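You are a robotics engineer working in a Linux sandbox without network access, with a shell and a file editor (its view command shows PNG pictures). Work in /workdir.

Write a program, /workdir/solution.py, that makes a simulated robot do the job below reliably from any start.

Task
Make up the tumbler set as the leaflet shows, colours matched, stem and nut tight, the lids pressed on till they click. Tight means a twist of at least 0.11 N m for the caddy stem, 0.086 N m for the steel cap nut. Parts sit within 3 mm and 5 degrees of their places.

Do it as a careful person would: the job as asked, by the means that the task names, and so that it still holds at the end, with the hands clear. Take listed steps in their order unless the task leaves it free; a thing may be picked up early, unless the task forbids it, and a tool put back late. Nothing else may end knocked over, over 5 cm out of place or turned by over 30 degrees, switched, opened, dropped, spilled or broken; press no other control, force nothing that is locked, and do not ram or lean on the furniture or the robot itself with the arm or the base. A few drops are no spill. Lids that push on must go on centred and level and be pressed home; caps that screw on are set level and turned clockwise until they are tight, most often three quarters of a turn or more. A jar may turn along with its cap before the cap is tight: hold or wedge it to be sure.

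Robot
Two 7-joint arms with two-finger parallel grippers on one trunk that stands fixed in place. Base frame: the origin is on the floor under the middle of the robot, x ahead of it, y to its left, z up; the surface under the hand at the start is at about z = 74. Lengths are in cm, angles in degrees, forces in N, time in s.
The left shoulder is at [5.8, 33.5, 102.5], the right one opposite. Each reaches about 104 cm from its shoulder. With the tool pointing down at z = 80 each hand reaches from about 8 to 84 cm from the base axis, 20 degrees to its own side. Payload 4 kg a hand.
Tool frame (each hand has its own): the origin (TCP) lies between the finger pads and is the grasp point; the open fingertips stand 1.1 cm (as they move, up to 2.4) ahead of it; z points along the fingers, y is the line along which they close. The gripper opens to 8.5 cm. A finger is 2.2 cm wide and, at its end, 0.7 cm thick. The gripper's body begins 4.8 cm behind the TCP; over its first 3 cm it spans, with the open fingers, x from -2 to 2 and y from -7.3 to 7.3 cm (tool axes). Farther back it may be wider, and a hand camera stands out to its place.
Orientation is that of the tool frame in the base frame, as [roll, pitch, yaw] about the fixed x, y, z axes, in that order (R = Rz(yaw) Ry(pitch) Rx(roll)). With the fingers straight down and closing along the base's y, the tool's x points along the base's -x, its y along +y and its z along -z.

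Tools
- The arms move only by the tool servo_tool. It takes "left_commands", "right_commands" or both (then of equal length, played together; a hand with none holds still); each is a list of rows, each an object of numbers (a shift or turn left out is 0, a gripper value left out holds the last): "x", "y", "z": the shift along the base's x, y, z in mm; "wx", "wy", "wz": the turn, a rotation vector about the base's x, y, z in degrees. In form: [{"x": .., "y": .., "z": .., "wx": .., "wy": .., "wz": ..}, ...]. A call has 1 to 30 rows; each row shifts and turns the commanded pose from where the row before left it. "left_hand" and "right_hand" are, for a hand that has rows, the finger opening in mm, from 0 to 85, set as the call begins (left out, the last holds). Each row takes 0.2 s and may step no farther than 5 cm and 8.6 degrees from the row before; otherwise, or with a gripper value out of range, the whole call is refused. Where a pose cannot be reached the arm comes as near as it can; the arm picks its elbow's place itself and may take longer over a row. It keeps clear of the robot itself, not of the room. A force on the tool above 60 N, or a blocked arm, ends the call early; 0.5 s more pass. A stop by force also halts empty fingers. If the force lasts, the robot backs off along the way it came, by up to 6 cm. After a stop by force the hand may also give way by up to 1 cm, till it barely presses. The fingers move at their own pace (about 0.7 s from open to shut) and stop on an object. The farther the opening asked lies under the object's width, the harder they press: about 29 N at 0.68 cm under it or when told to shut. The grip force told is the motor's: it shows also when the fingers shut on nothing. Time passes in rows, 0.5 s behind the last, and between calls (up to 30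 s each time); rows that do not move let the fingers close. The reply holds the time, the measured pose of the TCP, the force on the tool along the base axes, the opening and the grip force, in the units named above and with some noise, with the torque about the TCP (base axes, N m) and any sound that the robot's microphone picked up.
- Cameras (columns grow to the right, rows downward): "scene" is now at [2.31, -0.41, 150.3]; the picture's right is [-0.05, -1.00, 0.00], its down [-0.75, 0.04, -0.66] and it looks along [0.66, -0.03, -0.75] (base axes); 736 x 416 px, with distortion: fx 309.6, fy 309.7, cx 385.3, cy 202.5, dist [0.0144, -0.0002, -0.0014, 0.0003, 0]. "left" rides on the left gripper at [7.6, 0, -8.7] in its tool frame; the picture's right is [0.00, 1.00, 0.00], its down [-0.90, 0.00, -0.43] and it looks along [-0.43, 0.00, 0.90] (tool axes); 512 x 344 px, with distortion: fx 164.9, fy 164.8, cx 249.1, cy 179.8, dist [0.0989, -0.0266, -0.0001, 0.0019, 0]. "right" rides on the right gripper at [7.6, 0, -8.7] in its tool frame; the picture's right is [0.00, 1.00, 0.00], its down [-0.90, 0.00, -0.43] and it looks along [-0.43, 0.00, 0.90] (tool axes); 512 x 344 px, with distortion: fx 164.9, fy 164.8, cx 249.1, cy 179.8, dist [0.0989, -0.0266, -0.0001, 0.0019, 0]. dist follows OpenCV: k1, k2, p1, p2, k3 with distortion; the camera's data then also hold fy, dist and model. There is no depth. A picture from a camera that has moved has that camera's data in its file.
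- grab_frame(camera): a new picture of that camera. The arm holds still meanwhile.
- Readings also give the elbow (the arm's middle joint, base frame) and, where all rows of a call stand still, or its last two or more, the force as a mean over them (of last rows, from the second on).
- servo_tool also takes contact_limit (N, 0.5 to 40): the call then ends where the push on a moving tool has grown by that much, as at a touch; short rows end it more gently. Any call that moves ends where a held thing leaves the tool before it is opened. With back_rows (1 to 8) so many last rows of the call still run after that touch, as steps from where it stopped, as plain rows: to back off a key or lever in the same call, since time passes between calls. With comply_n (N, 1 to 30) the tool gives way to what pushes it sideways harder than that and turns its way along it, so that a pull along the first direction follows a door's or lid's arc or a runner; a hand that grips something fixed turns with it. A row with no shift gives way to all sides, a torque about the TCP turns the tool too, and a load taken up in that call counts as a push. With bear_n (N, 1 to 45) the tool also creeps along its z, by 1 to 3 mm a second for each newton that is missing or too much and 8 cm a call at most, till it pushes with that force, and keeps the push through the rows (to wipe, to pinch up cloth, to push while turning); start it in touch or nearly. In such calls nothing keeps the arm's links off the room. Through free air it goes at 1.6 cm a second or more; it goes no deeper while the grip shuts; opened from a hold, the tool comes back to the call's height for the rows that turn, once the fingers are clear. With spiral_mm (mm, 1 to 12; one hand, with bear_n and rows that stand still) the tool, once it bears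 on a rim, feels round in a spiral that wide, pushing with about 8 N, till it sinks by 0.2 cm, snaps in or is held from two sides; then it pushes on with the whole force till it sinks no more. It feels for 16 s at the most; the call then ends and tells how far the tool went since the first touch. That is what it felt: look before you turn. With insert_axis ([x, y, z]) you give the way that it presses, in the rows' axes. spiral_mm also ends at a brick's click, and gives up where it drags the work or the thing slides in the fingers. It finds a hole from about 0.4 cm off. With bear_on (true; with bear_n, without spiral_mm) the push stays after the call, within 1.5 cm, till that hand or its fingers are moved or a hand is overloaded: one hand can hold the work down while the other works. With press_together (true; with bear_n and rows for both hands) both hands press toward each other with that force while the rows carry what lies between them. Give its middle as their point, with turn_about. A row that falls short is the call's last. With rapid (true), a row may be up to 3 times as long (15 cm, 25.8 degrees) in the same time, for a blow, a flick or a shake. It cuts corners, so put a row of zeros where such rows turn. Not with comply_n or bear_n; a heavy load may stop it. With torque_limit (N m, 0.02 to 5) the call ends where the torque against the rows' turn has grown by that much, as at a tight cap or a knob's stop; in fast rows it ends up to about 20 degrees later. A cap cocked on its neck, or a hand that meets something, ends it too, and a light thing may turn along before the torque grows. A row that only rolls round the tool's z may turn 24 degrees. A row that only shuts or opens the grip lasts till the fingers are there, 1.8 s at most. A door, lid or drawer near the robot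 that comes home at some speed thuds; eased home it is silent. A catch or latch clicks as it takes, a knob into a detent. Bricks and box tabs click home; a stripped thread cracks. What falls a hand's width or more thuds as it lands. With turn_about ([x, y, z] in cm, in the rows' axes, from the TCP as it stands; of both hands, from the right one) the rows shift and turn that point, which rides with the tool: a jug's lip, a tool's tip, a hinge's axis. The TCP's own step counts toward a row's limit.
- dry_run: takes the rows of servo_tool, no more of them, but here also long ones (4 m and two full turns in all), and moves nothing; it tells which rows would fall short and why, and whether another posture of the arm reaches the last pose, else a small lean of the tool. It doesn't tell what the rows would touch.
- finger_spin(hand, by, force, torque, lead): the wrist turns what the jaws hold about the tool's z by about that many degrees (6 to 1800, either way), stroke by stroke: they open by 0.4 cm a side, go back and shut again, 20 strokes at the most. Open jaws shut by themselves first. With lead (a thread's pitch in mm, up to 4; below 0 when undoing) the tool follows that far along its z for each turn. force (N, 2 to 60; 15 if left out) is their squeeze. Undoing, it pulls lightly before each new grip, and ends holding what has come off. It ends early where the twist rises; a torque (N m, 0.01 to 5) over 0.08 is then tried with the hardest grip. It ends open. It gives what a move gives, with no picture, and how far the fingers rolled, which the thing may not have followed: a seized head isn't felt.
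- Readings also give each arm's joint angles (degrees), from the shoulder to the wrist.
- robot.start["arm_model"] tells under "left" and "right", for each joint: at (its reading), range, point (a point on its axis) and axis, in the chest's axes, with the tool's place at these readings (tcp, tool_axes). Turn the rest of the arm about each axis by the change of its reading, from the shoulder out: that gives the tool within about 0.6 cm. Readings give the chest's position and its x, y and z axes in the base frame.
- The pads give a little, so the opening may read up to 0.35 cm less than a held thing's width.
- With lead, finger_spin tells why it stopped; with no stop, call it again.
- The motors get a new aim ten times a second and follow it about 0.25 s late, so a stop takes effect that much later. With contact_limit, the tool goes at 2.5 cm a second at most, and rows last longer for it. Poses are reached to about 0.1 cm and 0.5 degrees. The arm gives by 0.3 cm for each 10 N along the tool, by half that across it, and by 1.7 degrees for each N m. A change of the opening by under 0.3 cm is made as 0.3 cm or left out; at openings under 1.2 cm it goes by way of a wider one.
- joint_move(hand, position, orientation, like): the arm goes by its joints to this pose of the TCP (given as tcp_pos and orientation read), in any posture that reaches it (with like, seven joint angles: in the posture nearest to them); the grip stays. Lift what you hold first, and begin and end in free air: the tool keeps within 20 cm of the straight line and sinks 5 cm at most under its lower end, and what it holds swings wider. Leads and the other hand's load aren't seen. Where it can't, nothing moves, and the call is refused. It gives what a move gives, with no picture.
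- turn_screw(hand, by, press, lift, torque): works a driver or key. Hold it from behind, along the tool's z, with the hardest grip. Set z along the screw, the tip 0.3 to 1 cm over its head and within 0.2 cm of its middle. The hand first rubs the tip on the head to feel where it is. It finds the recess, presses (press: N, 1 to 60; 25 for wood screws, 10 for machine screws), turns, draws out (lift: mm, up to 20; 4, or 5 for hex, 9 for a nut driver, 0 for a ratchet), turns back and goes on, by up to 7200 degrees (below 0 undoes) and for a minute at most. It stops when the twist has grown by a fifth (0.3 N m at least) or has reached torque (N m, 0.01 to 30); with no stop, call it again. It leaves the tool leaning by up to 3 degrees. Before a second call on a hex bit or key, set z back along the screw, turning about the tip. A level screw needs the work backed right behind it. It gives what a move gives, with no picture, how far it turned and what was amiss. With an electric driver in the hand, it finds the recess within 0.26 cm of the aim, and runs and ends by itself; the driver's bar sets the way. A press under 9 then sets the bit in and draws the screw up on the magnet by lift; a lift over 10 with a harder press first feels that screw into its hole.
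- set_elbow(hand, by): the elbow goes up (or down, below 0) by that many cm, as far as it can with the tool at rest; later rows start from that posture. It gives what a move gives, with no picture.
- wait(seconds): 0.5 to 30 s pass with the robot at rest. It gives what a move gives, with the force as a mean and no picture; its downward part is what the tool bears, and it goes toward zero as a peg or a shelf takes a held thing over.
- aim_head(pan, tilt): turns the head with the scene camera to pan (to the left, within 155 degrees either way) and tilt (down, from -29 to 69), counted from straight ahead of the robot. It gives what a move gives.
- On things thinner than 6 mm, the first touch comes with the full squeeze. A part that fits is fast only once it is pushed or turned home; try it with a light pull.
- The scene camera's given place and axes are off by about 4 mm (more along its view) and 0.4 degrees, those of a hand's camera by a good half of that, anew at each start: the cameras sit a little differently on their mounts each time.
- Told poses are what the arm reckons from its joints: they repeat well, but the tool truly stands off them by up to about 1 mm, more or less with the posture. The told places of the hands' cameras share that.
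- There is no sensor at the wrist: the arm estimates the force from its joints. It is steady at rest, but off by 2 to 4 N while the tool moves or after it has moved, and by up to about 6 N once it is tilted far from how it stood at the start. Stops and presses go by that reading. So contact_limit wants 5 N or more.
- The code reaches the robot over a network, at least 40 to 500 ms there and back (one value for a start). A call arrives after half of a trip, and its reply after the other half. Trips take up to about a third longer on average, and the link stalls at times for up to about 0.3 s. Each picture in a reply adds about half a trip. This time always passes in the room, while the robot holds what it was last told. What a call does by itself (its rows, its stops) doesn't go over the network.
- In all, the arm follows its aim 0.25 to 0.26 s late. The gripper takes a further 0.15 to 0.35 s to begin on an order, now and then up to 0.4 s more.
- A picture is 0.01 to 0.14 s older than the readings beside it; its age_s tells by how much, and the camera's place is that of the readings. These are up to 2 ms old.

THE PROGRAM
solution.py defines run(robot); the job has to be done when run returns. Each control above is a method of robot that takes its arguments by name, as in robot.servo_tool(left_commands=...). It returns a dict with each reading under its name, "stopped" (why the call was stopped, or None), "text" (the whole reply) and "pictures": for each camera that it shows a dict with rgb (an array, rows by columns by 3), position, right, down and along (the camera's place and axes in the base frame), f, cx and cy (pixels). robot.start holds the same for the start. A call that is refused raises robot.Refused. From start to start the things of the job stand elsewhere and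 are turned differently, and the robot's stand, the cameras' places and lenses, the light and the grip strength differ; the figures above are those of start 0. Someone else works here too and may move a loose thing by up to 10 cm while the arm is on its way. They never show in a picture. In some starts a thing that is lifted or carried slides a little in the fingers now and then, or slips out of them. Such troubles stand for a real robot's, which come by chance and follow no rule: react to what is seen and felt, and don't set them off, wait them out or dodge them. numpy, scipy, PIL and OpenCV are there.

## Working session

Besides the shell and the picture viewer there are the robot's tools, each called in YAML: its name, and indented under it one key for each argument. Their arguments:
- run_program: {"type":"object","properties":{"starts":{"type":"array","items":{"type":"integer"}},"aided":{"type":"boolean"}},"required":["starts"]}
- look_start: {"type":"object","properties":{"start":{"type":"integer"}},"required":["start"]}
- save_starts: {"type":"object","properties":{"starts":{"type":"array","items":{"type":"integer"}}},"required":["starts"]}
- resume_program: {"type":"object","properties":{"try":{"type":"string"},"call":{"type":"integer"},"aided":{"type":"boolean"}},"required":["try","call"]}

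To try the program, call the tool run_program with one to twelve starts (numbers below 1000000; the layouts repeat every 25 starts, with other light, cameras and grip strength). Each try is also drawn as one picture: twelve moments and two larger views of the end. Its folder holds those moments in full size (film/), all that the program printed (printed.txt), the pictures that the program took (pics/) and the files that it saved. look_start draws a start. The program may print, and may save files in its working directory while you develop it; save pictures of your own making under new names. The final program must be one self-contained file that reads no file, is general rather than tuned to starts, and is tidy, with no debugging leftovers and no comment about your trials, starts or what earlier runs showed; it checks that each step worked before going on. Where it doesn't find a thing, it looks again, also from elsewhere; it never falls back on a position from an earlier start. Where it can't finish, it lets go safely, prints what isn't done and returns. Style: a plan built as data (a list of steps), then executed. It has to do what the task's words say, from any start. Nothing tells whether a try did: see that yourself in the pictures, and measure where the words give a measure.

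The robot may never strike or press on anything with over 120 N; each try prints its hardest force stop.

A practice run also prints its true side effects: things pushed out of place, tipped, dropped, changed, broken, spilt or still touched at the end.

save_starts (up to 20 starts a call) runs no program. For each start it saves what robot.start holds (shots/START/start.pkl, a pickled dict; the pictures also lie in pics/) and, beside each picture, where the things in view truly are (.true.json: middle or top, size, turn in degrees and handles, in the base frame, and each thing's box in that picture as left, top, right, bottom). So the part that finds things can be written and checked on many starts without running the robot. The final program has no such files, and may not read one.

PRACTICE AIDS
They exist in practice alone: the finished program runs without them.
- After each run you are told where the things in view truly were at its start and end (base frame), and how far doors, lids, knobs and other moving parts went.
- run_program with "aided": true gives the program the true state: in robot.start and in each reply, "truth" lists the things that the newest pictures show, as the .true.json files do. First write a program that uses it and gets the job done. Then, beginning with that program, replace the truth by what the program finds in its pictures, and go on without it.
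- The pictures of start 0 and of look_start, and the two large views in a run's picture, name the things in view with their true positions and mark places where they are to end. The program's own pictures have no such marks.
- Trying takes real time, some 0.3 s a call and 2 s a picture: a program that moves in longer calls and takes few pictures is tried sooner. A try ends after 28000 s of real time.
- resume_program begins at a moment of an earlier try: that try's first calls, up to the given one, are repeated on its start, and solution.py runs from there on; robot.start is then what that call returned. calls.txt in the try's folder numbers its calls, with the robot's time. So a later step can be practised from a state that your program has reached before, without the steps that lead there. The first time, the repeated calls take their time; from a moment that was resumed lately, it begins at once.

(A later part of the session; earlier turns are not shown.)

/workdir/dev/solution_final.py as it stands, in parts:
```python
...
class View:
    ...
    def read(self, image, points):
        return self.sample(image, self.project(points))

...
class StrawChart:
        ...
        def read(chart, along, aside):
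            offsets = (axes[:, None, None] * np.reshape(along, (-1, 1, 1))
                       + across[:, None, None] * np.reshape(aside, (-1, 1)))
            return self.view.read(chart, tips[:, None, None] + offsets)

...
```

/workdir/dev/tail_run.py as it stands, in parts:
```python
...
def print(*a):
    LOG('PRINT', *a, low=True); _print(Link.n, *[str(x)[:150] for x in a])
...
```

```bash
cd /workdir; tail -c 200 src/20_vision.py | cat -A | tail -4; cat dev/build.sh
```

```text
eights = np.maximum(facing, 0) * view.shows(points, others)$
    if weights.sum() < 0.8:$
        return math.nan$
    return np.average(view.read(colour_chart(view, part, []), points), weights=weights)$
#!/bin/bash
# usage: build.sh [tail files...]   (no tails: final build, LOG lines stripped)
cd /workdir
if [ $# -eq 0 ]; then cat src/[0-9]*.py | grep -v '^ *LOG(' > solution.py; else cat src/[0-9]*.py "$@" > solution.py; fi
python -m py_compile solution.py
cat src/[0-9]*.py | grep -oE '^(def|class) \w+' | sort | uniq -d | sed 's/^/DUPLICATE /'
python -m pyflakes solution.py 2>/dev/null | head
```

```bash
cd /workdir && head -3 src/30_arm.py | cat -A | cut -c1-60; sed -i '1i\\' src/30_arm.py && bash dev/build.sh && python dev/lint.py && diff solution.py dev/solution_final.py; cp solution.py dev/solution_final.py; python - <<'E'
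import re
s=open('/workdir/solution.py').read()
print([m.start() for m in re.finditer(r'[^\n]\n\n# -{20}',s)], [m.start() for m in re.finditer(r'\n\n\n\n',s)])
E
df -h /workdir | tail -1; md5sum solution.py
```

```text
$
# ----------------------------------------------------------
# The arms$
unused run
2852 lines; over 120: 0 over 125: 0 max 120
[]
1152d1151
< 
[619] []
/dev/vda        252G   17G   65G  21% /
f461ad6591dd1a302753874f8ae999c4  solution.py
```

run_program:
  starts: [49,50,51,52,53,54,55,56,57,58,59,60]

```text
start 49: the program ran to its end; ended at 1759 s after 897 calls; force stops 0; side effects: none; picture: runs/058_start49/film.png
truly, at the start (base frame, cm): tumbler caddy middle [66.4, -1.3, 75.6], turned -85.0 degrees; teal silicone boot middle [60.1, 31.0, 75.9], turned 160.0 degrees; teal tumbler middle [68.4, 25.5, 79.3], turned -90.0 degrees; steel straw middle [76.0, -16.6, 81.7], turned -90.0 degrees; orange silicone boot middle [52.5, 37.1, 75.9], turned 101.0 degrees; orange tumbler middle [82.5, 25.6, 78.7], turned 33.0 degrees; steel straw middle [76.0, -21.8, 81.7], turned -90.0 degrees; green silicone boot middle [60.9, 22.5, 75.9], turned -90.0 degrees; green tumbler middle [68.4, 36.5, 79.3], turned -90.0 degrees; steel straw middle [76.0, -27.0, 81.7], turned -90.0 degrees; purple silicone boot middle [53.4, 22.5, 75.9], turned -90.0 degrees; purple tumbler middle [74.8, 33.0, 79.3], turned -179.0 degrees; steel straw middle [75.9, -32.2, 81.7], turned -90.0 degrees; round caddy grip middle [70.1, -30.1, 75.5], turned 116.0 degrees; teal tumbler lid middle [60.9, -35.7, 75.4], turned 53.0 degrees; orange tumbler lid middle [70.3, -16.3, 75.4], turned -6.0 degrees
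truly, at the end (base frame, cm): tumbler caddy middle [58.1, -1.3, 75.6], turned -85.0 degrees; teal silicone boot middle [53.4, 2.7, 76.5], turned 127.0 degrees; teal tumbler middle [53.4, 2.8, 80.3], turned -118.0 degrees; steel straw middle [62.3, 3.3, 83.2], turned -140.0 degrees; orange silicone boot middle [54.1, -6.1, 76.5], turned 147.0 degrees; orange tumbler middle [54.1, -6.0, 80.3], turned 54.0 degrees; steel straw middle [63.0, -5.2, 83.2], turned -60.0 degrees; green silicone boot middle [62.9, -5.3, 76.5], turned -67.0 degrees; green tumbler middle [62.9, -5.3, 80.3], turned 49.0 degrees; steel straw middle [54.1, -6.0, 83.2], turned -40.0 degrees; purple silicone boot middle [62.2, 3.3, 76.5], turned -26.0 degrees; purple tumbler middle [62.3, 3.3, 80.3], turned 131.0 degrees; steel straw middle [53.4, 2.7, 83.2], turned -40.0 degrees; round caddy grip middle [58.2, -1.3, 92.0], turned 133.0 degrees; teal tumbler lid middle [53.4, 2.8, 85.3], turned 82.0 degrees; orange tumbler lid middle [54.1, -6.0, 85.3], turned 24.0 degrees
The tumbler set is made up.

start 50: the program ran to its end; ended at 1462 s after 902 calls; force stops 0; side effects: none; picture: runs/058_start50/film.png
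truly, at the start (base frame, cm): tumbler caddy middle [67.6, 5.0, 75.6], turned -90.0 degrees; teal silicone boot middle [63.1, 39.1, 75.9], turned -176.0 degrees; teal tumbler middle [68.4, 30.5, 79.3], turned -90.0 degrees; steel straw middle [75.7, -10.1, 81.7], turned -91.0 degrees; orange silicone boot middle [54.1, 40.9, 75.9], turned -92.0 degrees; orange tumbler middle [83.3, 30.9, 78.7], turned 76.0 degrees; steel straw middle [75.5, -15.3, 81.7], turned -91.0 degrees; green silicone boot middle [60.9, 27.5, 75.9], turned -90.0 degrees; green tumbler middle [69.7, 41.8, 79.3], turned 96.0 degrees; steel straw middle [75.4, -20.5, 81.7], turned -91.0 degrees; purple silicone boot middle [53.4, 27.5, 75.9], turned -90.0 degrees; purple tumbler middle [75.7, 34.3, 79.3], turned 117.0 degrees; steel straw middle [75.3, -25.7, 81.7], turned -91.0 degrees; round caddy grip middle [60.5, -21.1, 75.5], turned 66.0 degrees; teal tumbler lid middle [54.0, -30.5, 75.4], turned 95.0 degrees; orange tumbler lid middle [66.1, -10.3, 75.4], turned 28.0 degrees
truly, at the end (base frame, cm): tumbler caddy middle [58.0, 5.2, 75.6], turned -95.0 degrees; teal silicone boot middle [54.0, 10.0, 76.5], turned 141.0 degrees; teal tumbler middle [53.9, 10.1, 80.3], turned -124.0 degrees; steel straw middle [62.8, 9.3, 83.2], turned -143.0 degrees; orange silicone boot middle [53.3, 1.2, 76.5], turned -123.0 degrees; orange tumbler middle [53.3, 1.3, 80.3], turned 35.0 degrees; steel straw middle [62.2, 0.5, 83.2], turned -51.0 degrees; green silicone boot middle [62.1, 0.5, 76.5], turned -77.0 degrees; green tumbler middle [62.2, 0.5, 80.3], turned 78.0 degrees; steel straw middle [53.2, 1.3, 83.2], turned -51.0 degrees; purple silicone boot middle [62.8, 9.2, 76.5], turned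 -76.0 degrees; purple tumbler middle [62.8, 9.2, 80.3], turned -87.0 degrees; steel straw middle [53.9, 10.1, 83.2], turned -47.0 degrees; round caddy grip middle [58.0, 5.2, 92.0], turned 149.0 degrees; teal tumbler lid middle [53.9, 10.1, 85.3], turned 177.0 degrees; orange tumbler lid middle [53.3, 1.3, 85.3], turned -64.0 degrees
The tumbler set is made up.

start 51: the program ran to its end; ended at 1850 s after 963 calls; force stops 0; side effects: none; picture: runs/058_start51/film.png
truly, at the start (base frame, cm): tumbler caddy middle [66.6, -0.9, 75.6], turned -91.0 degrees; teal silicone boot middle [52.3, 40.3, 75.9], turned -84.0 degrees; teal tumbler middle [68.4, 25.5, 79.3], turned -90.0 degrees; steel straw middle [75.9, -15.4, 81.7], turned -91.0 degrees; orange silicone boot middle [55.6, 29.7, 75.9], turned 47.0 degrees; orange tumbler middle [76.1, 25.5, 79.3], turned -90.0 degrees; steel straw middle [75.8, -20.6, 81.7], turned -91.0 degrees; green silicone boot middle [60.9, 22.5, 75.9], turned -90.0 degrees; green tumbler middle [74.3, 34.8, 79.3], turned -170.0 degrees; steel straw middle [75.7, -25.8, 81.7], turned -91.0 degrees; purple silicone boot middle [54.5, 17.7, 75.9], turned 5.0 degrees; purple tumbler middle [60.1, 40.4, 79.3], turned 49.0 degrees; steel straw middle [75.5, -31.0, 81.7], turned -91.0 degrees; round caddy grip middle [53.6, -31.6, 75.5], turned 102.0 degrees; teal tumbler lid middle [62.6, -46.1, 74.8], turned 1.0 degrees; orange tumbler lid middle [70.7, -14.8, 75.4], turned -101.0 degrees
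truly, at the end (base frame, cm): tumbler caddy middle [58.1, -0.9, 75.6], turned -91.0 degrees; teal silicone boot middle [53.7, 3.6, 76.5], turned -116.0 degrees; teal tumbler middle [53.7, 3.6, 80.3], turned -121.0 degrees; steel straw middle [62.7, 3.5, 83.2], turned -133.0 degrees; orange silicone boot middle [53.7, -5.2, 76.5], turned 60.0 degrees; orange tumbler middle [53.7, -5.2, 80.3], turned -108.0 degrees; steel straw middle [62.5, -5.2, 83.2], turned -57.0 degrees; green silicone boot middle [62.5, -5.3, 76.5], turned -82.0 degrees; green tumbler middle [62.5, -5.3, 80.3], turned 52.0 degrees; steel straw middle [53.6, -5.2, 83.2], turned -47.0 degrees; purple silicone boot middle [62.6, 3.4, 76.5], turned -1.0 degrees; purple tumbler middle [62.7, 3.4, 80.3], turned 16.0 degrees; steel straw middle [53.7, 3.6, 83.2], turned -39.0 degrees; round caddy grip middle [58.0, -0.9, 92.0], turned 105.0 degrees; teal tumbler lid middle [53.7, 3.6, 85.3], turned 39.0 degrees; orange tumbler lid middle [53.7, -5.2, 85.3], turned -72.0 degrees
put the far right tumbler in: the green tumbler slipped out of the fingers
put the far left lid in: the purple tumbler has left its seat
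The tumbler set is made up.

start 52: the program ran to its end; ended at 1436 s after 883 calls; force stops 0; side effects: none; picture: runs/058_start52/film.png
truly, at the start (base frame, cm): tumbler caddy middle [67.6, -5.0, 75.6], turned -90.0 degrees; teal silicone boot middle [60.9, 28.5, 75.9], turned -90.0 degrees; teal tumbler middle [68.4, 20.5, 79.3], turned -90.0 degrees; steel straw middle [73.5, -21.3, 81.7], turned -92.0 degrees; orange silicone boot middle [53.4, 28.5, 75.9], turned -90.0 degrees; orange tumbler middle [76.1, 20.5, 79.3], turned -90.0 degrees; steel straw middle [73.3, -26.5, 81.7], turned -92.0 degrees; green silicone boot middle [60.9, 17.5, 75.9], turned -90.0 degrees; green tumbler middle [52.8, 20.1, 79.3], turned 9.0 degrees; steel straw middle [73.1, -31.7, 81.7], turned -92.0 degrees; purple silicone boot middle [52.8, 12.6, 75.9], turned 92.0 degrees; purple tumbler middle [76.0, 34.6, 79.3], turned -159.0 degrees; steel straw middle [72.9, -36.9, 81.7], turned -92.0 degrees; round caddy grip middle [61.1, -36.0, 75.5], turned -128.0 degrees; teal tumbler lid middle [53.6, -34.1, 75.4], turned -13.0 degrees; orange tumbler lid middle [66.2, -21.5, 75.4], turned -107.0 degrees
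truly, at the end (base frame, cm): tumbler caddy middle [58.0, -5.0, 75.6], turned -90.0 degrees; teal silicone boot middle [53.7, -0.6, 76.5], turned -131.0 degrees; teal tumbler middle [53.7, -0.5, 80.3], turned -126.0 degrees; steel straw middle [62.4, -0.5, 83.2], turned -111.0 degrees; orange silicone boot middle [53.5, -9.4, 76.5], turned 112.0 degrees; orange tumbler middle [53.5, -9.4, 80.3], turned -126.0 degrees; steel straw middle [62.4, -9.3, 83.2], turned -42.0 degrees; green silicone boot middle [62.4, -9.4, 76.5], turned -84.0 degrees; green tumbler middle [62.5, -9.4, 80.3], turned 7.0 degrees; steel straw middle [53.4, -9.4, 83.2], turned -54.0 degrees; purple silicone boot middle [62.4, -0.6, 76.5], turned 180.0 degrees; purple tumbler middle [62.5, -0.6, 80.3], turned 152.0 degrees; steel straw middle [53.7, -0.6, 83.2], turned -32.0 degrees; round caddy grip middle [57.9, -5.0, 92.0], turned -112.0 degrees; teal tumbler lid middle [53.7, -0.5, 85.3], turned -3.0 degrees; orange tumbler lid middle [53.5, -9.4, 85.3], turned -95.0 degrees
The tumbler set is made up.

start 53: the program ran to its end; ended at 1716 s after 952 calls; force stops 0; side effects: none; picture: runs/058_start53/film.png
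truly, at the start (base frame, cm): tumbler caddy middle [67.1, -0.7, 75.6], turned -87.0 degrees; teal silicone boot middle [69.9, 32.3, 75.9], turned -175.0 degrees; teal tumbler middle [68.4, 25.5, 79.3], turned -90.0 degrees; steel straw middle [76.0, -17.1, 81.7], turned -94.0 degrees; orange silicone boot middle [53.4, 33.5, 75.9], turned -90.0 degrees; orange tumbler middle [76.1, 25.5, 79.3], turned -90.0 degrees; steel straw middle [75.6, -22.2, 81.7], turned -94.0 degrees; green silicone boot middle [60.9, 22.5, 75.9], turned -90.0 degrees; green tumbler middle [58.6, 40.8, 79.3], turned 34.0 degrees; steel straw middle [75.3, -27.4, 81.7], turned -94.0 degrees; purple silicone boot middle [54.4, 26.0, 75.9], turned -98.0 degrees; purple tumbler middle [76.9, 35.3, 79.3], turned -47.0 degrees; steel straw middle [74.9, -32.6, 81.7], turned -94.0 degrees; round caddy grip middle [70.6, -20.5, 75.5], turned 131.0 degrees; teal tumbler lid middle [69.2, -31.0, 75.4], turned -155.0 degrees; orange tumbler lid middle [61.7, -15.0, 75.4], turned -22.0 degrees
truly, at the end (base frame, cm): tumbler caddy middle [58.1, -0.6, 75.6], turned -88.0 degrees; teal silicone boot middle [53.5, 3.6, 76.5], turned 59.0 degrees; teal tumbler middle [53.5, 3.6, 80.3], turned -15.0 degrees; steel straw middle [62.4, 4.0, 83.2], turned 180.0 degrees; orange silicone boot middle [53.9, -5.1, 76.5], turned -58.0 degrees; orange tumbler middle [53.9, -5.1, 80.3], turned -133.0 degrees; steel straw middle [62.7, -4.7, 83.2], turned -47.0 degrees; green silicone boot middle [62.7, -4.7, 76.5], turned -69.0 degrees; green tumbler middle [62.7, -4.7, 80.3], turned 21.0 degrees; steel straw middle [53.8, -5.1, 83.2], turned -47.0 degrees; purple silicone boot middle [62.3, 3.9, 76.5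], turned -8.0 degrees; purple tumbler middle [62.4, 3.9, 80.3], turned -125.0 degrees; steel straw middle [53.5, 3.6, 83.2], turned -40.0 degrees; round caddy grip middle [58.0, -0.6, 92.0], turned 162.0 degrees; teal tumbler lid middle [53.5, 3.6, 85.3], turned -129.0 degrees; orange tumbler lid middle [53.9, -5.1, 85.3], turned -5.0 degrees
The tumbler set is made up.

start 54: the program ran to its end; ended at 1726 s after 1023 calls; force stops 0; side effects: none; picture: runs/058_start54/film.png
truly, at the start (base frame, cm): tumbler caddy middle [67.6, 0.0, 75.6], turned -90.0 degrees; teal silicone boot middle [66.7, 38.4, 75.9], turned 71.0 degrees; teal tumbler middle [68.4, 25.5, 79.3], turned -90.0 degrees; steel straw middle [74.1, -17.6, 81.7], turned -94.0 degrees; orange silicone boot middle [53.4, 33.5, 75.9], turned -90.0 degrees; orange tumbler middle [76.1, 25.5, 79.3], turned -90.0 degrees; steel straw middle [73.7, -22.7, 81.7], turned -94.0 degrees; green silicone boot middle [60.9, 22.5, 75.9], turned -90.0 degrees; green tumbler middle [55.1, 40.6, 79.3], turned 7.0 degrees; steel straw middle [73.4, -27.9, 81.7], turned -94.0 degrees; purple silicone boot middle [53.5, 24.8, 75.9], turned 165.0 degrees; purple tumbler middle [74.9, 34.6, 79.3], turned 20.0 degrees; steel straw middle [73.0, -33.1, 81.7], turned -94.0 degrees; round caddy grip middle [57.5, -38.8, 75.5], turned 134.0 degrees; teal tumbler lid middle [65.7, -30.0, 75.4], turned 153.0 degrees; orange tumbler lid middle [61.0, -18.1, 75.4], turned -94.0 degrees
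truly, at the end (base frame, cm): tumbler caddy middle [57.9, 0.3, 75.6], turned -92.0 degrees; teal silicone boot middle [53.6, 4.8, 76.5], turned 13.0 degrees; teal tumbler middle [53.6, 4.9, 80.3], turned -122.0 degrees; steel straw middle [62.5, 4.4, 83.2], turned -114.0 degrees; orange silicone boot middle [53.3, -4.0, 76.5], turned -103.0 degrees; orange tumbler middle [53.3, -4.0, 80.3], turned -111.0 degrees; steel straw middle [62.1, -4.1, 83.2], turned -52.0 degrees; green silicone boot middle [62.1, -4.2, 76.5], turned -69.0 degrees; green tumbler middle [62.1, -4.1, 80.3], turned -5.0 degrees; steel straw middle [53.2, -4.0, 83.2], turned -50.0 degrees; purple silicone boot middle [62.5, 4.5, 76.5], turned -118.0 degrees; purple tumbler middle [62.5, 4.5, 80.3], turned -36.0 degrees; steel straw middle [53.5, 4.8, 83.2], turned -41.0 degrees; round caddy grip middle [57.8, 0.3, 92.0], turned 151.0 degrees; teal tumbler lid middle [53.6, 4.9, 85.3], turned -179.0 degrees; orange tumbler lid middle [53.3, -4.0, 85.3], turned -26.0 degrees
slide the grip on: the grip slipped out of the fingers
put the far left straw in: the straw slipped out of the fingers
The tumbler set is made up.

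start 55: the program ran to its end; ended at 1772 s after 892 calls; force stops 0; side effects: none; picture: runs/058_start55/film.png
truly, at the start (base frame, cm): tumbler caddy middle [66.3, -1.7, 75.6], turned -94.0 degrees; teal silicone boot middle [60.9, 33.5, 75.9], turned -90.0 degrees; teal tumbler middle [68.4, 25.5, 79.3], turned -90.0 degrees; steel straw middle [75.1, -18.0, 81.7], turned -90.0 degrees; orange silicone boot middle [54.9, 40.3, 75.9], turned -77.0 degrees; orange tumbler middle [76.1, 25.5, 79.3], turned -90.0 degrees; steel straw middle [75.1, -23.2, 81.7], turned -90.0 degrees; green silicone boot middle [60.9, 22.5, 75.9], turned -90.0 degrees; green tumbler middle [69.0, 38.5, 79.3], turned -167.0 degrees; steel straw middle [75.1, -28.4, 81.7], turned -90.0 degrees; purple silicone boot middle [52.7, 17.8, 75.9], turned 106.0 degrees; purple tumbler middle [76.1, 36.5, 79.3], turned -90.0 degrees; steel straw middle [75.1, -33.6, 81.7], turned -90.0 degrees; round caddy grip middle [66.1, -46.1, 74.9], turned 120.0 degrees; teal tumbler lid middle [69.1, -20.8, 75.4], turned -58.0 degrees; orange tumbler lid middle [62.1, -19.5, 75.4], turned -90.0 degrees
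truly, at the end (base frame, cm): tumbler caddy middle [58.2, -1.3, 75.6], turned -91.0 degrees; teal silicone boot middle [53.9, 3.2, 76.5], turned -128.0 degrees; teal tumbler middle [53.8, 3.3, 80.3], turned -127.0 degrees; steel straw middle [62.9, 3.1, 83.2], turned -177.0 degrees; orange silicone boot middle [53.7, -5.6, 76.5], turned -120.0 degrees; orange tumbler middle [53.7, -5.6, 80.3], turned -125.0 degrees; steel straw middle [62.4, -5.7, 83.2], turned -54.0 degrees; green silicone boot middle [62.5, -5.8, 76.5], turned -77.0 degrees; green tumbler middle [62.4, -5.7, 80.3], turned 163.0 degrees; steel straw middle [53.6, -5.6, 83.2], turned -38.0 degrees; purple silicone boot middle [62.7, 3.0, 76.5], turned 122.0 degrees; purple tumbler middle [62.8, 3.1, 80.3], turned -170.0 degrees; steel straw middle [53.8, 3.3, 83.2], turned -39.0 degrees; round caddy grip middle [58.1, -1.4, 92.0], turned 157.0 degrees; teal tumbler lid middle [53.8, 3.3, 85.3], turned -34.0 degrees; orange tumbler lid middle [53.7, -5.6, 85.3], turned -30.0 degrees
find the kit and draw the caddy near: the caddy's rings are not where they were seen
The tumbler set is made up.

start 56: the program ran to its end; ended at 1470 s after 864 calls; force stops 0; side effects: none; picture: runs/058_start56/film.png
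truly, at the start (base frame, cm): tumbler caddy middle [66.1, -2.2, 75.6], turned -96.0 degrees; teal silicone boot middle [54.8, 39.7, 75.9], turned 55.0 degrees; teal tumbler middle [68.4, 25.5, 79.3], turned -90.0 degrees; steel straw middle [75.0, -19.5, 81.7], turned -89.0 degrees; orange silicone boot middle [53.4, 33.5, 75.9], turned -90.0 degrees; orange tumbler middle [74.8, 25.7, 79.3], turned -7.0 degrees; steel straw middle [75.1, -24.7, 81.7], turned -89.0 degrees; green silicone boot middle [60.9, 22.5, 75.9], turned -90.0 degrees; green tumbler middle [68.4, 36.5, 79.3], turned -90.0 degrees; steel straw middle [75.2, -29.9, 81.7], turned -89.0 degrees; purple silicone boot middle [53.4, 22.5, 75.9], turned -90.0 degrees; purple tumbler middle [76.1, 36.5, 79.3], turned -90.0 degrees; steel straw middle [75.3, -35.1, 81.7], turned -89.0 degrees; round caddy grip middle [62.8, -39.2, 75.5], turned -89.0 degrees; teal tumbler lid middle [69.3, -26.1, 75.4], turned -71.0 degrees; orange tumbler lid middle [68.5, -18.5, 75.4], turned 88.0 degrees
truly, at the end (base frame, cm): tumbler caddy middle [57.9, -2.1, 75.6], turned -97.0 degrees; teal silicone boot middle [54.0, 2.8, 76.5], turned -3.0 degrees; teal tumbler middle [54.0, 2.8, 80.3], turned -130.0 degrees; steel straw middle [62.8, 1.9, 83.2], turned -25.0 degrees; orange silicone boot middle [53.1, -5.9, 76.5], turned 104.0 degrees; orange tumbler middle [53.1, -5.8, 80.3], turned -7.0 degrees; steel straw middle [61.9, -6.8, 83.2], turned -55.0 degrees; green silicone boot middle [61.8, -6.9, 76.5], turned -79.0 degrees; green tumbler middle [61.8, -6.8, 80.3], turned 150.0 degrees; steel straw middle [53.0, -5.8, 83.2], turned -40.0 degrees; purple silicone boot middle [62.9, 1.9, 76.5], turned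 -66.0 degrees; purple tumbler middle [62.9, 1.9, 80.3], turned 117.0 degrees; steel straw middle [54.0, 2.9, 83.2], turned -48.0 degrees; round caddy grip middle [57.9, -2.0, 92.0], turned -64.0 degrees; teal tumbler lid middle [54.0, 2.8, 85.3], turned -59.0 degrees; orange tumbler lid middle [53.1, -5.8, 85.3], turned 113.0 degrees
The tumbler set is made up.

start 57: the program ran to its end; ended at 1455 s after 895 calls; force stops 0; side effects: none; picture: runs/058_start57/film.png
truly, at the start (base frame, cm): tumbler caddy middle [65.2, -11.9, 75.6], turned -92.0 degrees; teal silicone boot middle [60.6, 27.2, 75.9], turned -98.0 degrees; teal tumbler middle [68.4, 15.5, 79.3], turned -90.0 degrees; steel straw middle [76.4, -26.8, 81.7], turned -91.0 degrees; orange silicone boot middle [53.1, 27.1, 75.9], turned 90.0 degrees; orange tumbler middle [76.1, 15.5, 79.3], turned -90.0 degrees; steel straw middle [76.3, -32.0, 81.7], turned -91.0 degrees; green silicone boot middle [60.9, 12.5, 75.9], turned -90.0 degrees; green tumbler middle [58.6, 19.7, 79.3], turned -88.0 degrees; steel straw middle [76.2, -37.2, 81.7], turned -91.0 degrees; purple silicone boot middle [53.4, 12.5, 75.9], turned -90.0 degrees; purple tumbler middle [76.0, 25.1, 79.3], turned 134.0 degrees; steel straw middle [76.1, -42.4, 81.7], turned -91.0 degrees; round caddy grip middle [67.1, -55.7, 74.9], turned 163.0 degrees; teal tumbler lid middle [66.2, -39.8, 75.4], turned -48.0 degrees; orange tumbler lid middle [65.5, -28.2, 75.4], turned 40.0 degrees
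truly, at the end (base frame, cm): tumbler caddy middle [58.1, -11.6, 75.6], turned -92.0 degrees; teal silicone boot middle [53.9, -6.9, 76.5], turned 63.0 degrees; teal tumbler middle [53.9, -6.9, 80.3], turned -121.0 degrees; steel straw middle [62.8, -7.4, 83.2], turned -25.0 degrees; orange silicone boot middle [53.5, -15.8, 76.5], turned 108.0 degrees; orange tumbler middle [53.5, -15.8, 80.3], turned -112.0 degrees; steel straw middle [62.5, -16.1, 83.2], turned -57.0 degrees; green silicone boot middle [62.4, -16.1, 76.5], turned -81.0 degrees; green tumbler middle [62.5, -16.1, 80.3], turned -87.0 degrees; steel straw middle [53.4, -15.9, 83.2], turned -40.0 degrees; purple silicone boot middle [62.7, -7.3, 76.5], turned -160.0 degrees; purple tumbler middle [62.8, -7.3, 80.3], turned 99.0 degrees; steel straw middle [53.8, -6.9, 83.2], turned -39.0 degrees; round caddy grip middle [58.1, -11.5, 92.0], turned -149.0 degrees; teal tumbler lid middle [53.9, -6.9, 85.3], turned -5.0 degrees; orange tumbler lid middle [53.5, -15.8, 85.3], turned 157.0 degrees
The tumbler set is made up.

start 58: the program ran to its end; ended at 1948 s after 1033 calls; force stops 0; side effects: tb stem is still touched; picture: runs/058_start58/film.png
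truly, at the start (base frame, cm): tumbler caddy middle [64.1, -6.8, 75.6], turned -103.0 degrees; teal silicone boot middle [60.8, 33.7, 75.9], turned -54.0 degrees; teal tumbler middle [68.4, 20.5, 79.3], turned -90.0 degrees; steel straw middle [75.1, -23.0, 81.7], turned -90.0 degrees; orange silicone boot middle [55.8, 24.5, 75.9], turned -157.0 degrees; orange tumbler middle [82.2, 20.6, 78.7], turned 140.0 degrees; steel straw middle [75.1, -28.2, 81.7], turned -90.0 degrees; green silicone boot middle [60.9, 17.5, 75.9], turned -90.0 degrees; green tumbler middle [68.8, 33.3, 79.3], turned -94.0 degrees; steel straw middle [75.1, -33.4, 81.7], turned -90.0 degrees; purple silicone boot middle [53.4, 17.5, 75.9], turned -90.0 degrees; purple tumbler middle [76.1, 31.5, 79.3], turned -90.0 degrees; steel straw middle [75.1, -38.6, 81.7], turned -90.0 degrees; round caddy grip middle [61.1, -33.4, 75.5], turned 11.0 degrees; teal tumbler lid middle [68.2, -33.5, 75.4], turned -17.0 degrees; orange tumbler lid middle [71.0, -24.7, 75.4], turned 89.0 degrees
truly, at the end (base frame, cm): tumbler caddy middle [39.9, -50.0, 101.0], turned 71.0 degrees; teal silicone boot middle [60.8, 33.7, 75.9], turned -54.0 degrees; teal tumbler middle [68.4, 20.5, 79.3], turned -90.0 degrees; steel straw middle [75.1, -22.9, 81.7], turned -90.0 degrees; orange silicone boot middle [55.8, 24.5, 75.9], turned -157.0 degrees; orange tumbler middle [82.2, 20.6, 78.7], turned 140.0 degrees; steel straw middle [75.1, -28.1, 81.7], turned -90.0 degrees; green silicone boot middle [38.3, -47.4, 106.4], turned 93.0 degrees; green tumbler middle [68.8, 33.3, 79.3], turned -94.0 degrees; steel straw middle [75.1, -33.3, 81.7], turned -90.0 degrees; purple silicone boot middle [35.8, -54.6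, 102.0], turned 127.0 degrees; purple tumbler middle [76.1, 31.5, 79.3], turned -90.0 degrees; steel straw middle [75.1, -38.5, 81.7], turned -90.0 degrees; teal tumbler lid middle [68.2, -33.4, 75.4], turned -17.0 degrees; orange tumbler lid middle [71.0, -24.6, 75.4], turned 89.0 degrees; green tumbler lid middle [57.0, -24.0, 75.4], turned -28.0 degrees
put the near right boot in: the orange boot is not to be found
put the near right boot in: the orange boot is not to be found
put the near right boot in: the orange boot is not to be found
put the near right boot in: the orange boot is not to be found
put the near right boot in: the orange boot is not to be found
put the near right boot in: the jaws missed the orange boot
Not done: put the near right boot in; put the near left boot in; put the far left tumbler in; put the far right tumbler in; put the near right tumbler in; put the near left tumbler in; put the far left lid in; press the far left lid till it clicks; put the far right lid in; press the far right lid till it clicks; put the near right lid in; press the near right lid till it clicks; put the near left lid in; press the near left lid till it clicks; put the far left straw in; put the far right straw in; put the near right straw in; put the near left straw in; take the hands away

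start 59: the program ran to its end; ended at 1690 s after 946 calls; force stops 0; side effects: none; picture: runs/058_start59/film.png
truly, at the start (base frame, cm): tumbler caddy middle [67.0, -1.5, 75.6], turned -88.0 degrees; teal silicone boot middle [60.4, 29.7, 75.9], turned -115.0 degrees; teal tumbler middle [70.4, 25.6, 79.3], turned 83.0 degrees; steel straw middle [74.1, -17.7, 81.7], turned -90.0 degrees; orange silicone boot middle [53.8, 39.6, 75.9], turned -144.0 degrees; orange tumbler middle [76.1, 25.5, 79.3], turned -90.0 degrees; steel straw middle [74.1, -22.9, 81.7], turned -90.0 degrees; green silicone boot middle [60.9, 22.5, 75.9], turned -90.0 degrees; green tumbler middle [66.0, 39.0, 79.3], turned 51.0 degrees; steel straw middle [74.1, -28.1, 81.7], turned -90.0 degrees; purple silicone boot middle [53.6, 18.9, 75.9], turned 41.0 degrees; purple tumbler middle [76.1, 36.5, 79.3], turned -90.0 degrees; steel straw middle [74.0, -33.3, 81.7], turned -90.0 degrees; round caddy grip middle [70.4, -46.0, 74.9], turned 16.0 degrees; teal tumbler lid middle [53.5, -44.9, 75.0], turned 145.0 degrees; orange tumbler lid middle [66.2, -17.8, 75.4], turned 92.0 degrees
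truly, at the end (base frame, cm): tumbler caddy middle [58.0, -1.5, 75.6], turned -88.0 degrees; teal silicone boot middle [53.5, 2.8, 76.5], turned -141.0 degrees; teal tumbler middle [53.6, 2.9, 80.3], turned 42.0 degrees; steel straw middle [62.4, 3.0, 83.2], turned -126.0 degrees; orange silicone boot middle [53.8, -6.0, 76.5], turned 179.0 degrees; orange tumbler middle [53.8, -6.0, 80.3], turned -70.0 degrees; steel straw middle [62.7, -5.7, 83.2], turned -61.0 degrees; green silicone boot middle [62.6, -5.7, 76.5], turned -27.0 degrees; green tumbler middle [62.6, -5.7, 80.3], turned 26.0 degrees; steel straw middle [53.7, -6.0, 83.2], turned -48.0 degrees; purple silicone boot middle [62.4, 3.0, 76.5], turned 40.0 degrees; purple tumbler middle [62.4, 3.0, 80.3], turned -152.0 degrees; steel straw middle [53.6, 2.8, 83.2], turned -35.0 degrees; round caddy grip middle [58.0, -1.4, 92.0], turned 57.0 degrees; teal tumbler lid middle [53.6, 2.9, 85.3], turned -180.0 degrees; orange tumbler lid middle [53.8, -6.0, 85.3], turned 107.0 degrees
put the far right boot in: the green boot slipped out of the fingers
press the near left lid till it clicks: the teal lid does not click
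press the near left lid till it clicks: the teal lid does not click
The tumbler set is made up.

start 60: the program ran to its end; ended at 1682 s after 853 calls; force stops 0; side effects: none; picture: runs/058_start60/film.png
truly, at the start (base frame, cm): tumbler caddy middle [66.1, -1.2, 75.6], turned -93.0 degrees; teal silicone boot middle [61.3, 40.4, 75.9], turned -36.0 degrees; teal tumbler middle [68.4, 25.5, 79.3], turned -90.0 degrees; steel straw middle [75.1, -18.0, 81.7], turned -90.0 degrees; orange silicone boot middle [52.1, 33.6, 75.9], turned -19.0 degrees; orange tumbler middle [83.5, 25.7, 78.7], turned -106.0 degrees; steel straw middle [75.1, -23.2, 81.7], turned -90.0 degrees; green silicone boot middle [60.9, 22.5, 75.9], turned -90.0 degrees; green tumbler middle [59.7, 31.9, 79.3], turned -167.0 degrees; steel straw middle [75.1, -28.4, 81.7], turned -90.0 degrees; purple silicone boot middle [53.4, 22.5, 75.9], turned -90.0 degrees; purple tumbler middle [69.5, 40.0, 79.3], turned -56.0 degrees; steel straw middle [75.1, -33.6, 81.7], turned -90.0 degrees; round caddy grip middle [58.3, -26.2, 75.5], turned -177.0 degrees; teal tumbler lid middle [68.8, -19.9, 75.4], turned -34.0 degrees; orange tumbler lid middle [61.2, -19.5, 75.4], turned 114.0 degrees
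truly, at the end (base frame, cm): tumbler caddy middle [57.9, -1.1, 75.6], turned -93.0 degrees; teal silicone boot middle [53.8, 3.5, 76.5], turned -80.0 degrees; teal tumbler middle [53.7, 3.6, 80.3], turned -126.0 degrees; steel straw middle [62.6, 3.0, 83.2], turned -17.0 degrees; orange silicone boot middle [53.2, -5.1, 76.5], turned 16.0 degrees; orange tumbler middle [53.3, -5.1, 80.3], turned -81.0 degrees; steel straw middle [62.2, -5.6, 83.2], turned -56.0 degrees; green silicone boot middle [62.1, -5.6, 76.5], turned -79.0 degrees; green tumbler middle [62.1, -5.6, 80.3], turned -95.0 degrees; steel straw middle [53.3, -5.1, 83.2], turned -44.0 degrees; purple silicone boot middle [62.5, 3.1, 76.5], turned -1.0 degrees; purple tumbler middle [62.6, 3.0, 80.3], turned -88.0 degrees; steel straw middle [53.8, 3.6, 83.2], turned -38.0 degrees; round caddy grip middle [57.9, -1.0, 92.0], turned -167.0 degrees; teal tumbler lid middle [53.7, 3.6, 85.3], turned -11.0 degrees; orange tumbler lid middle [53.3, -5.1, 85.3], turned 175.0 degrees
The tumbler set is made up.
```

View /workdir/runs/058_start58/film.png

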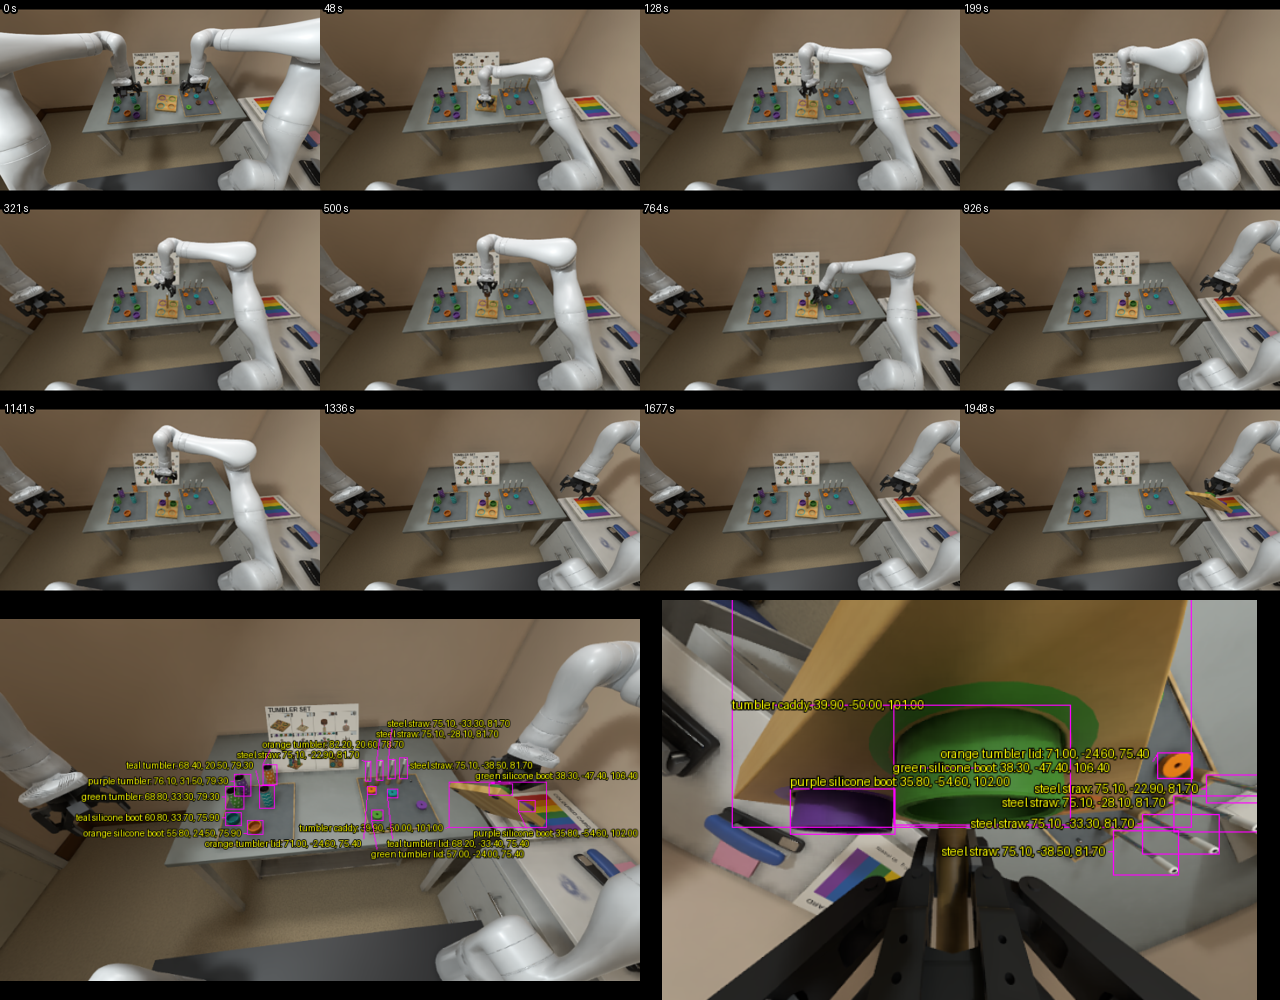

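```bash
cd /workdir; ls runs/058_start58 | head; wc -l runs/058_start58/calls.txt; head -5 runs/058_start58/calls.txt | cut -c1-300; ls runs/058_start58/pics | wc -l
```

```text
calls.txt
film
film.png
pics
printed.txt
solution.py
1033 runs/058_start58/calls.txt
1 1.8 s set_elbow
2 4.8 s servo_tool
3 6.5 s set_elbow
4 9.3 s servo_tool
5 9.4 s grab_frame
480
```

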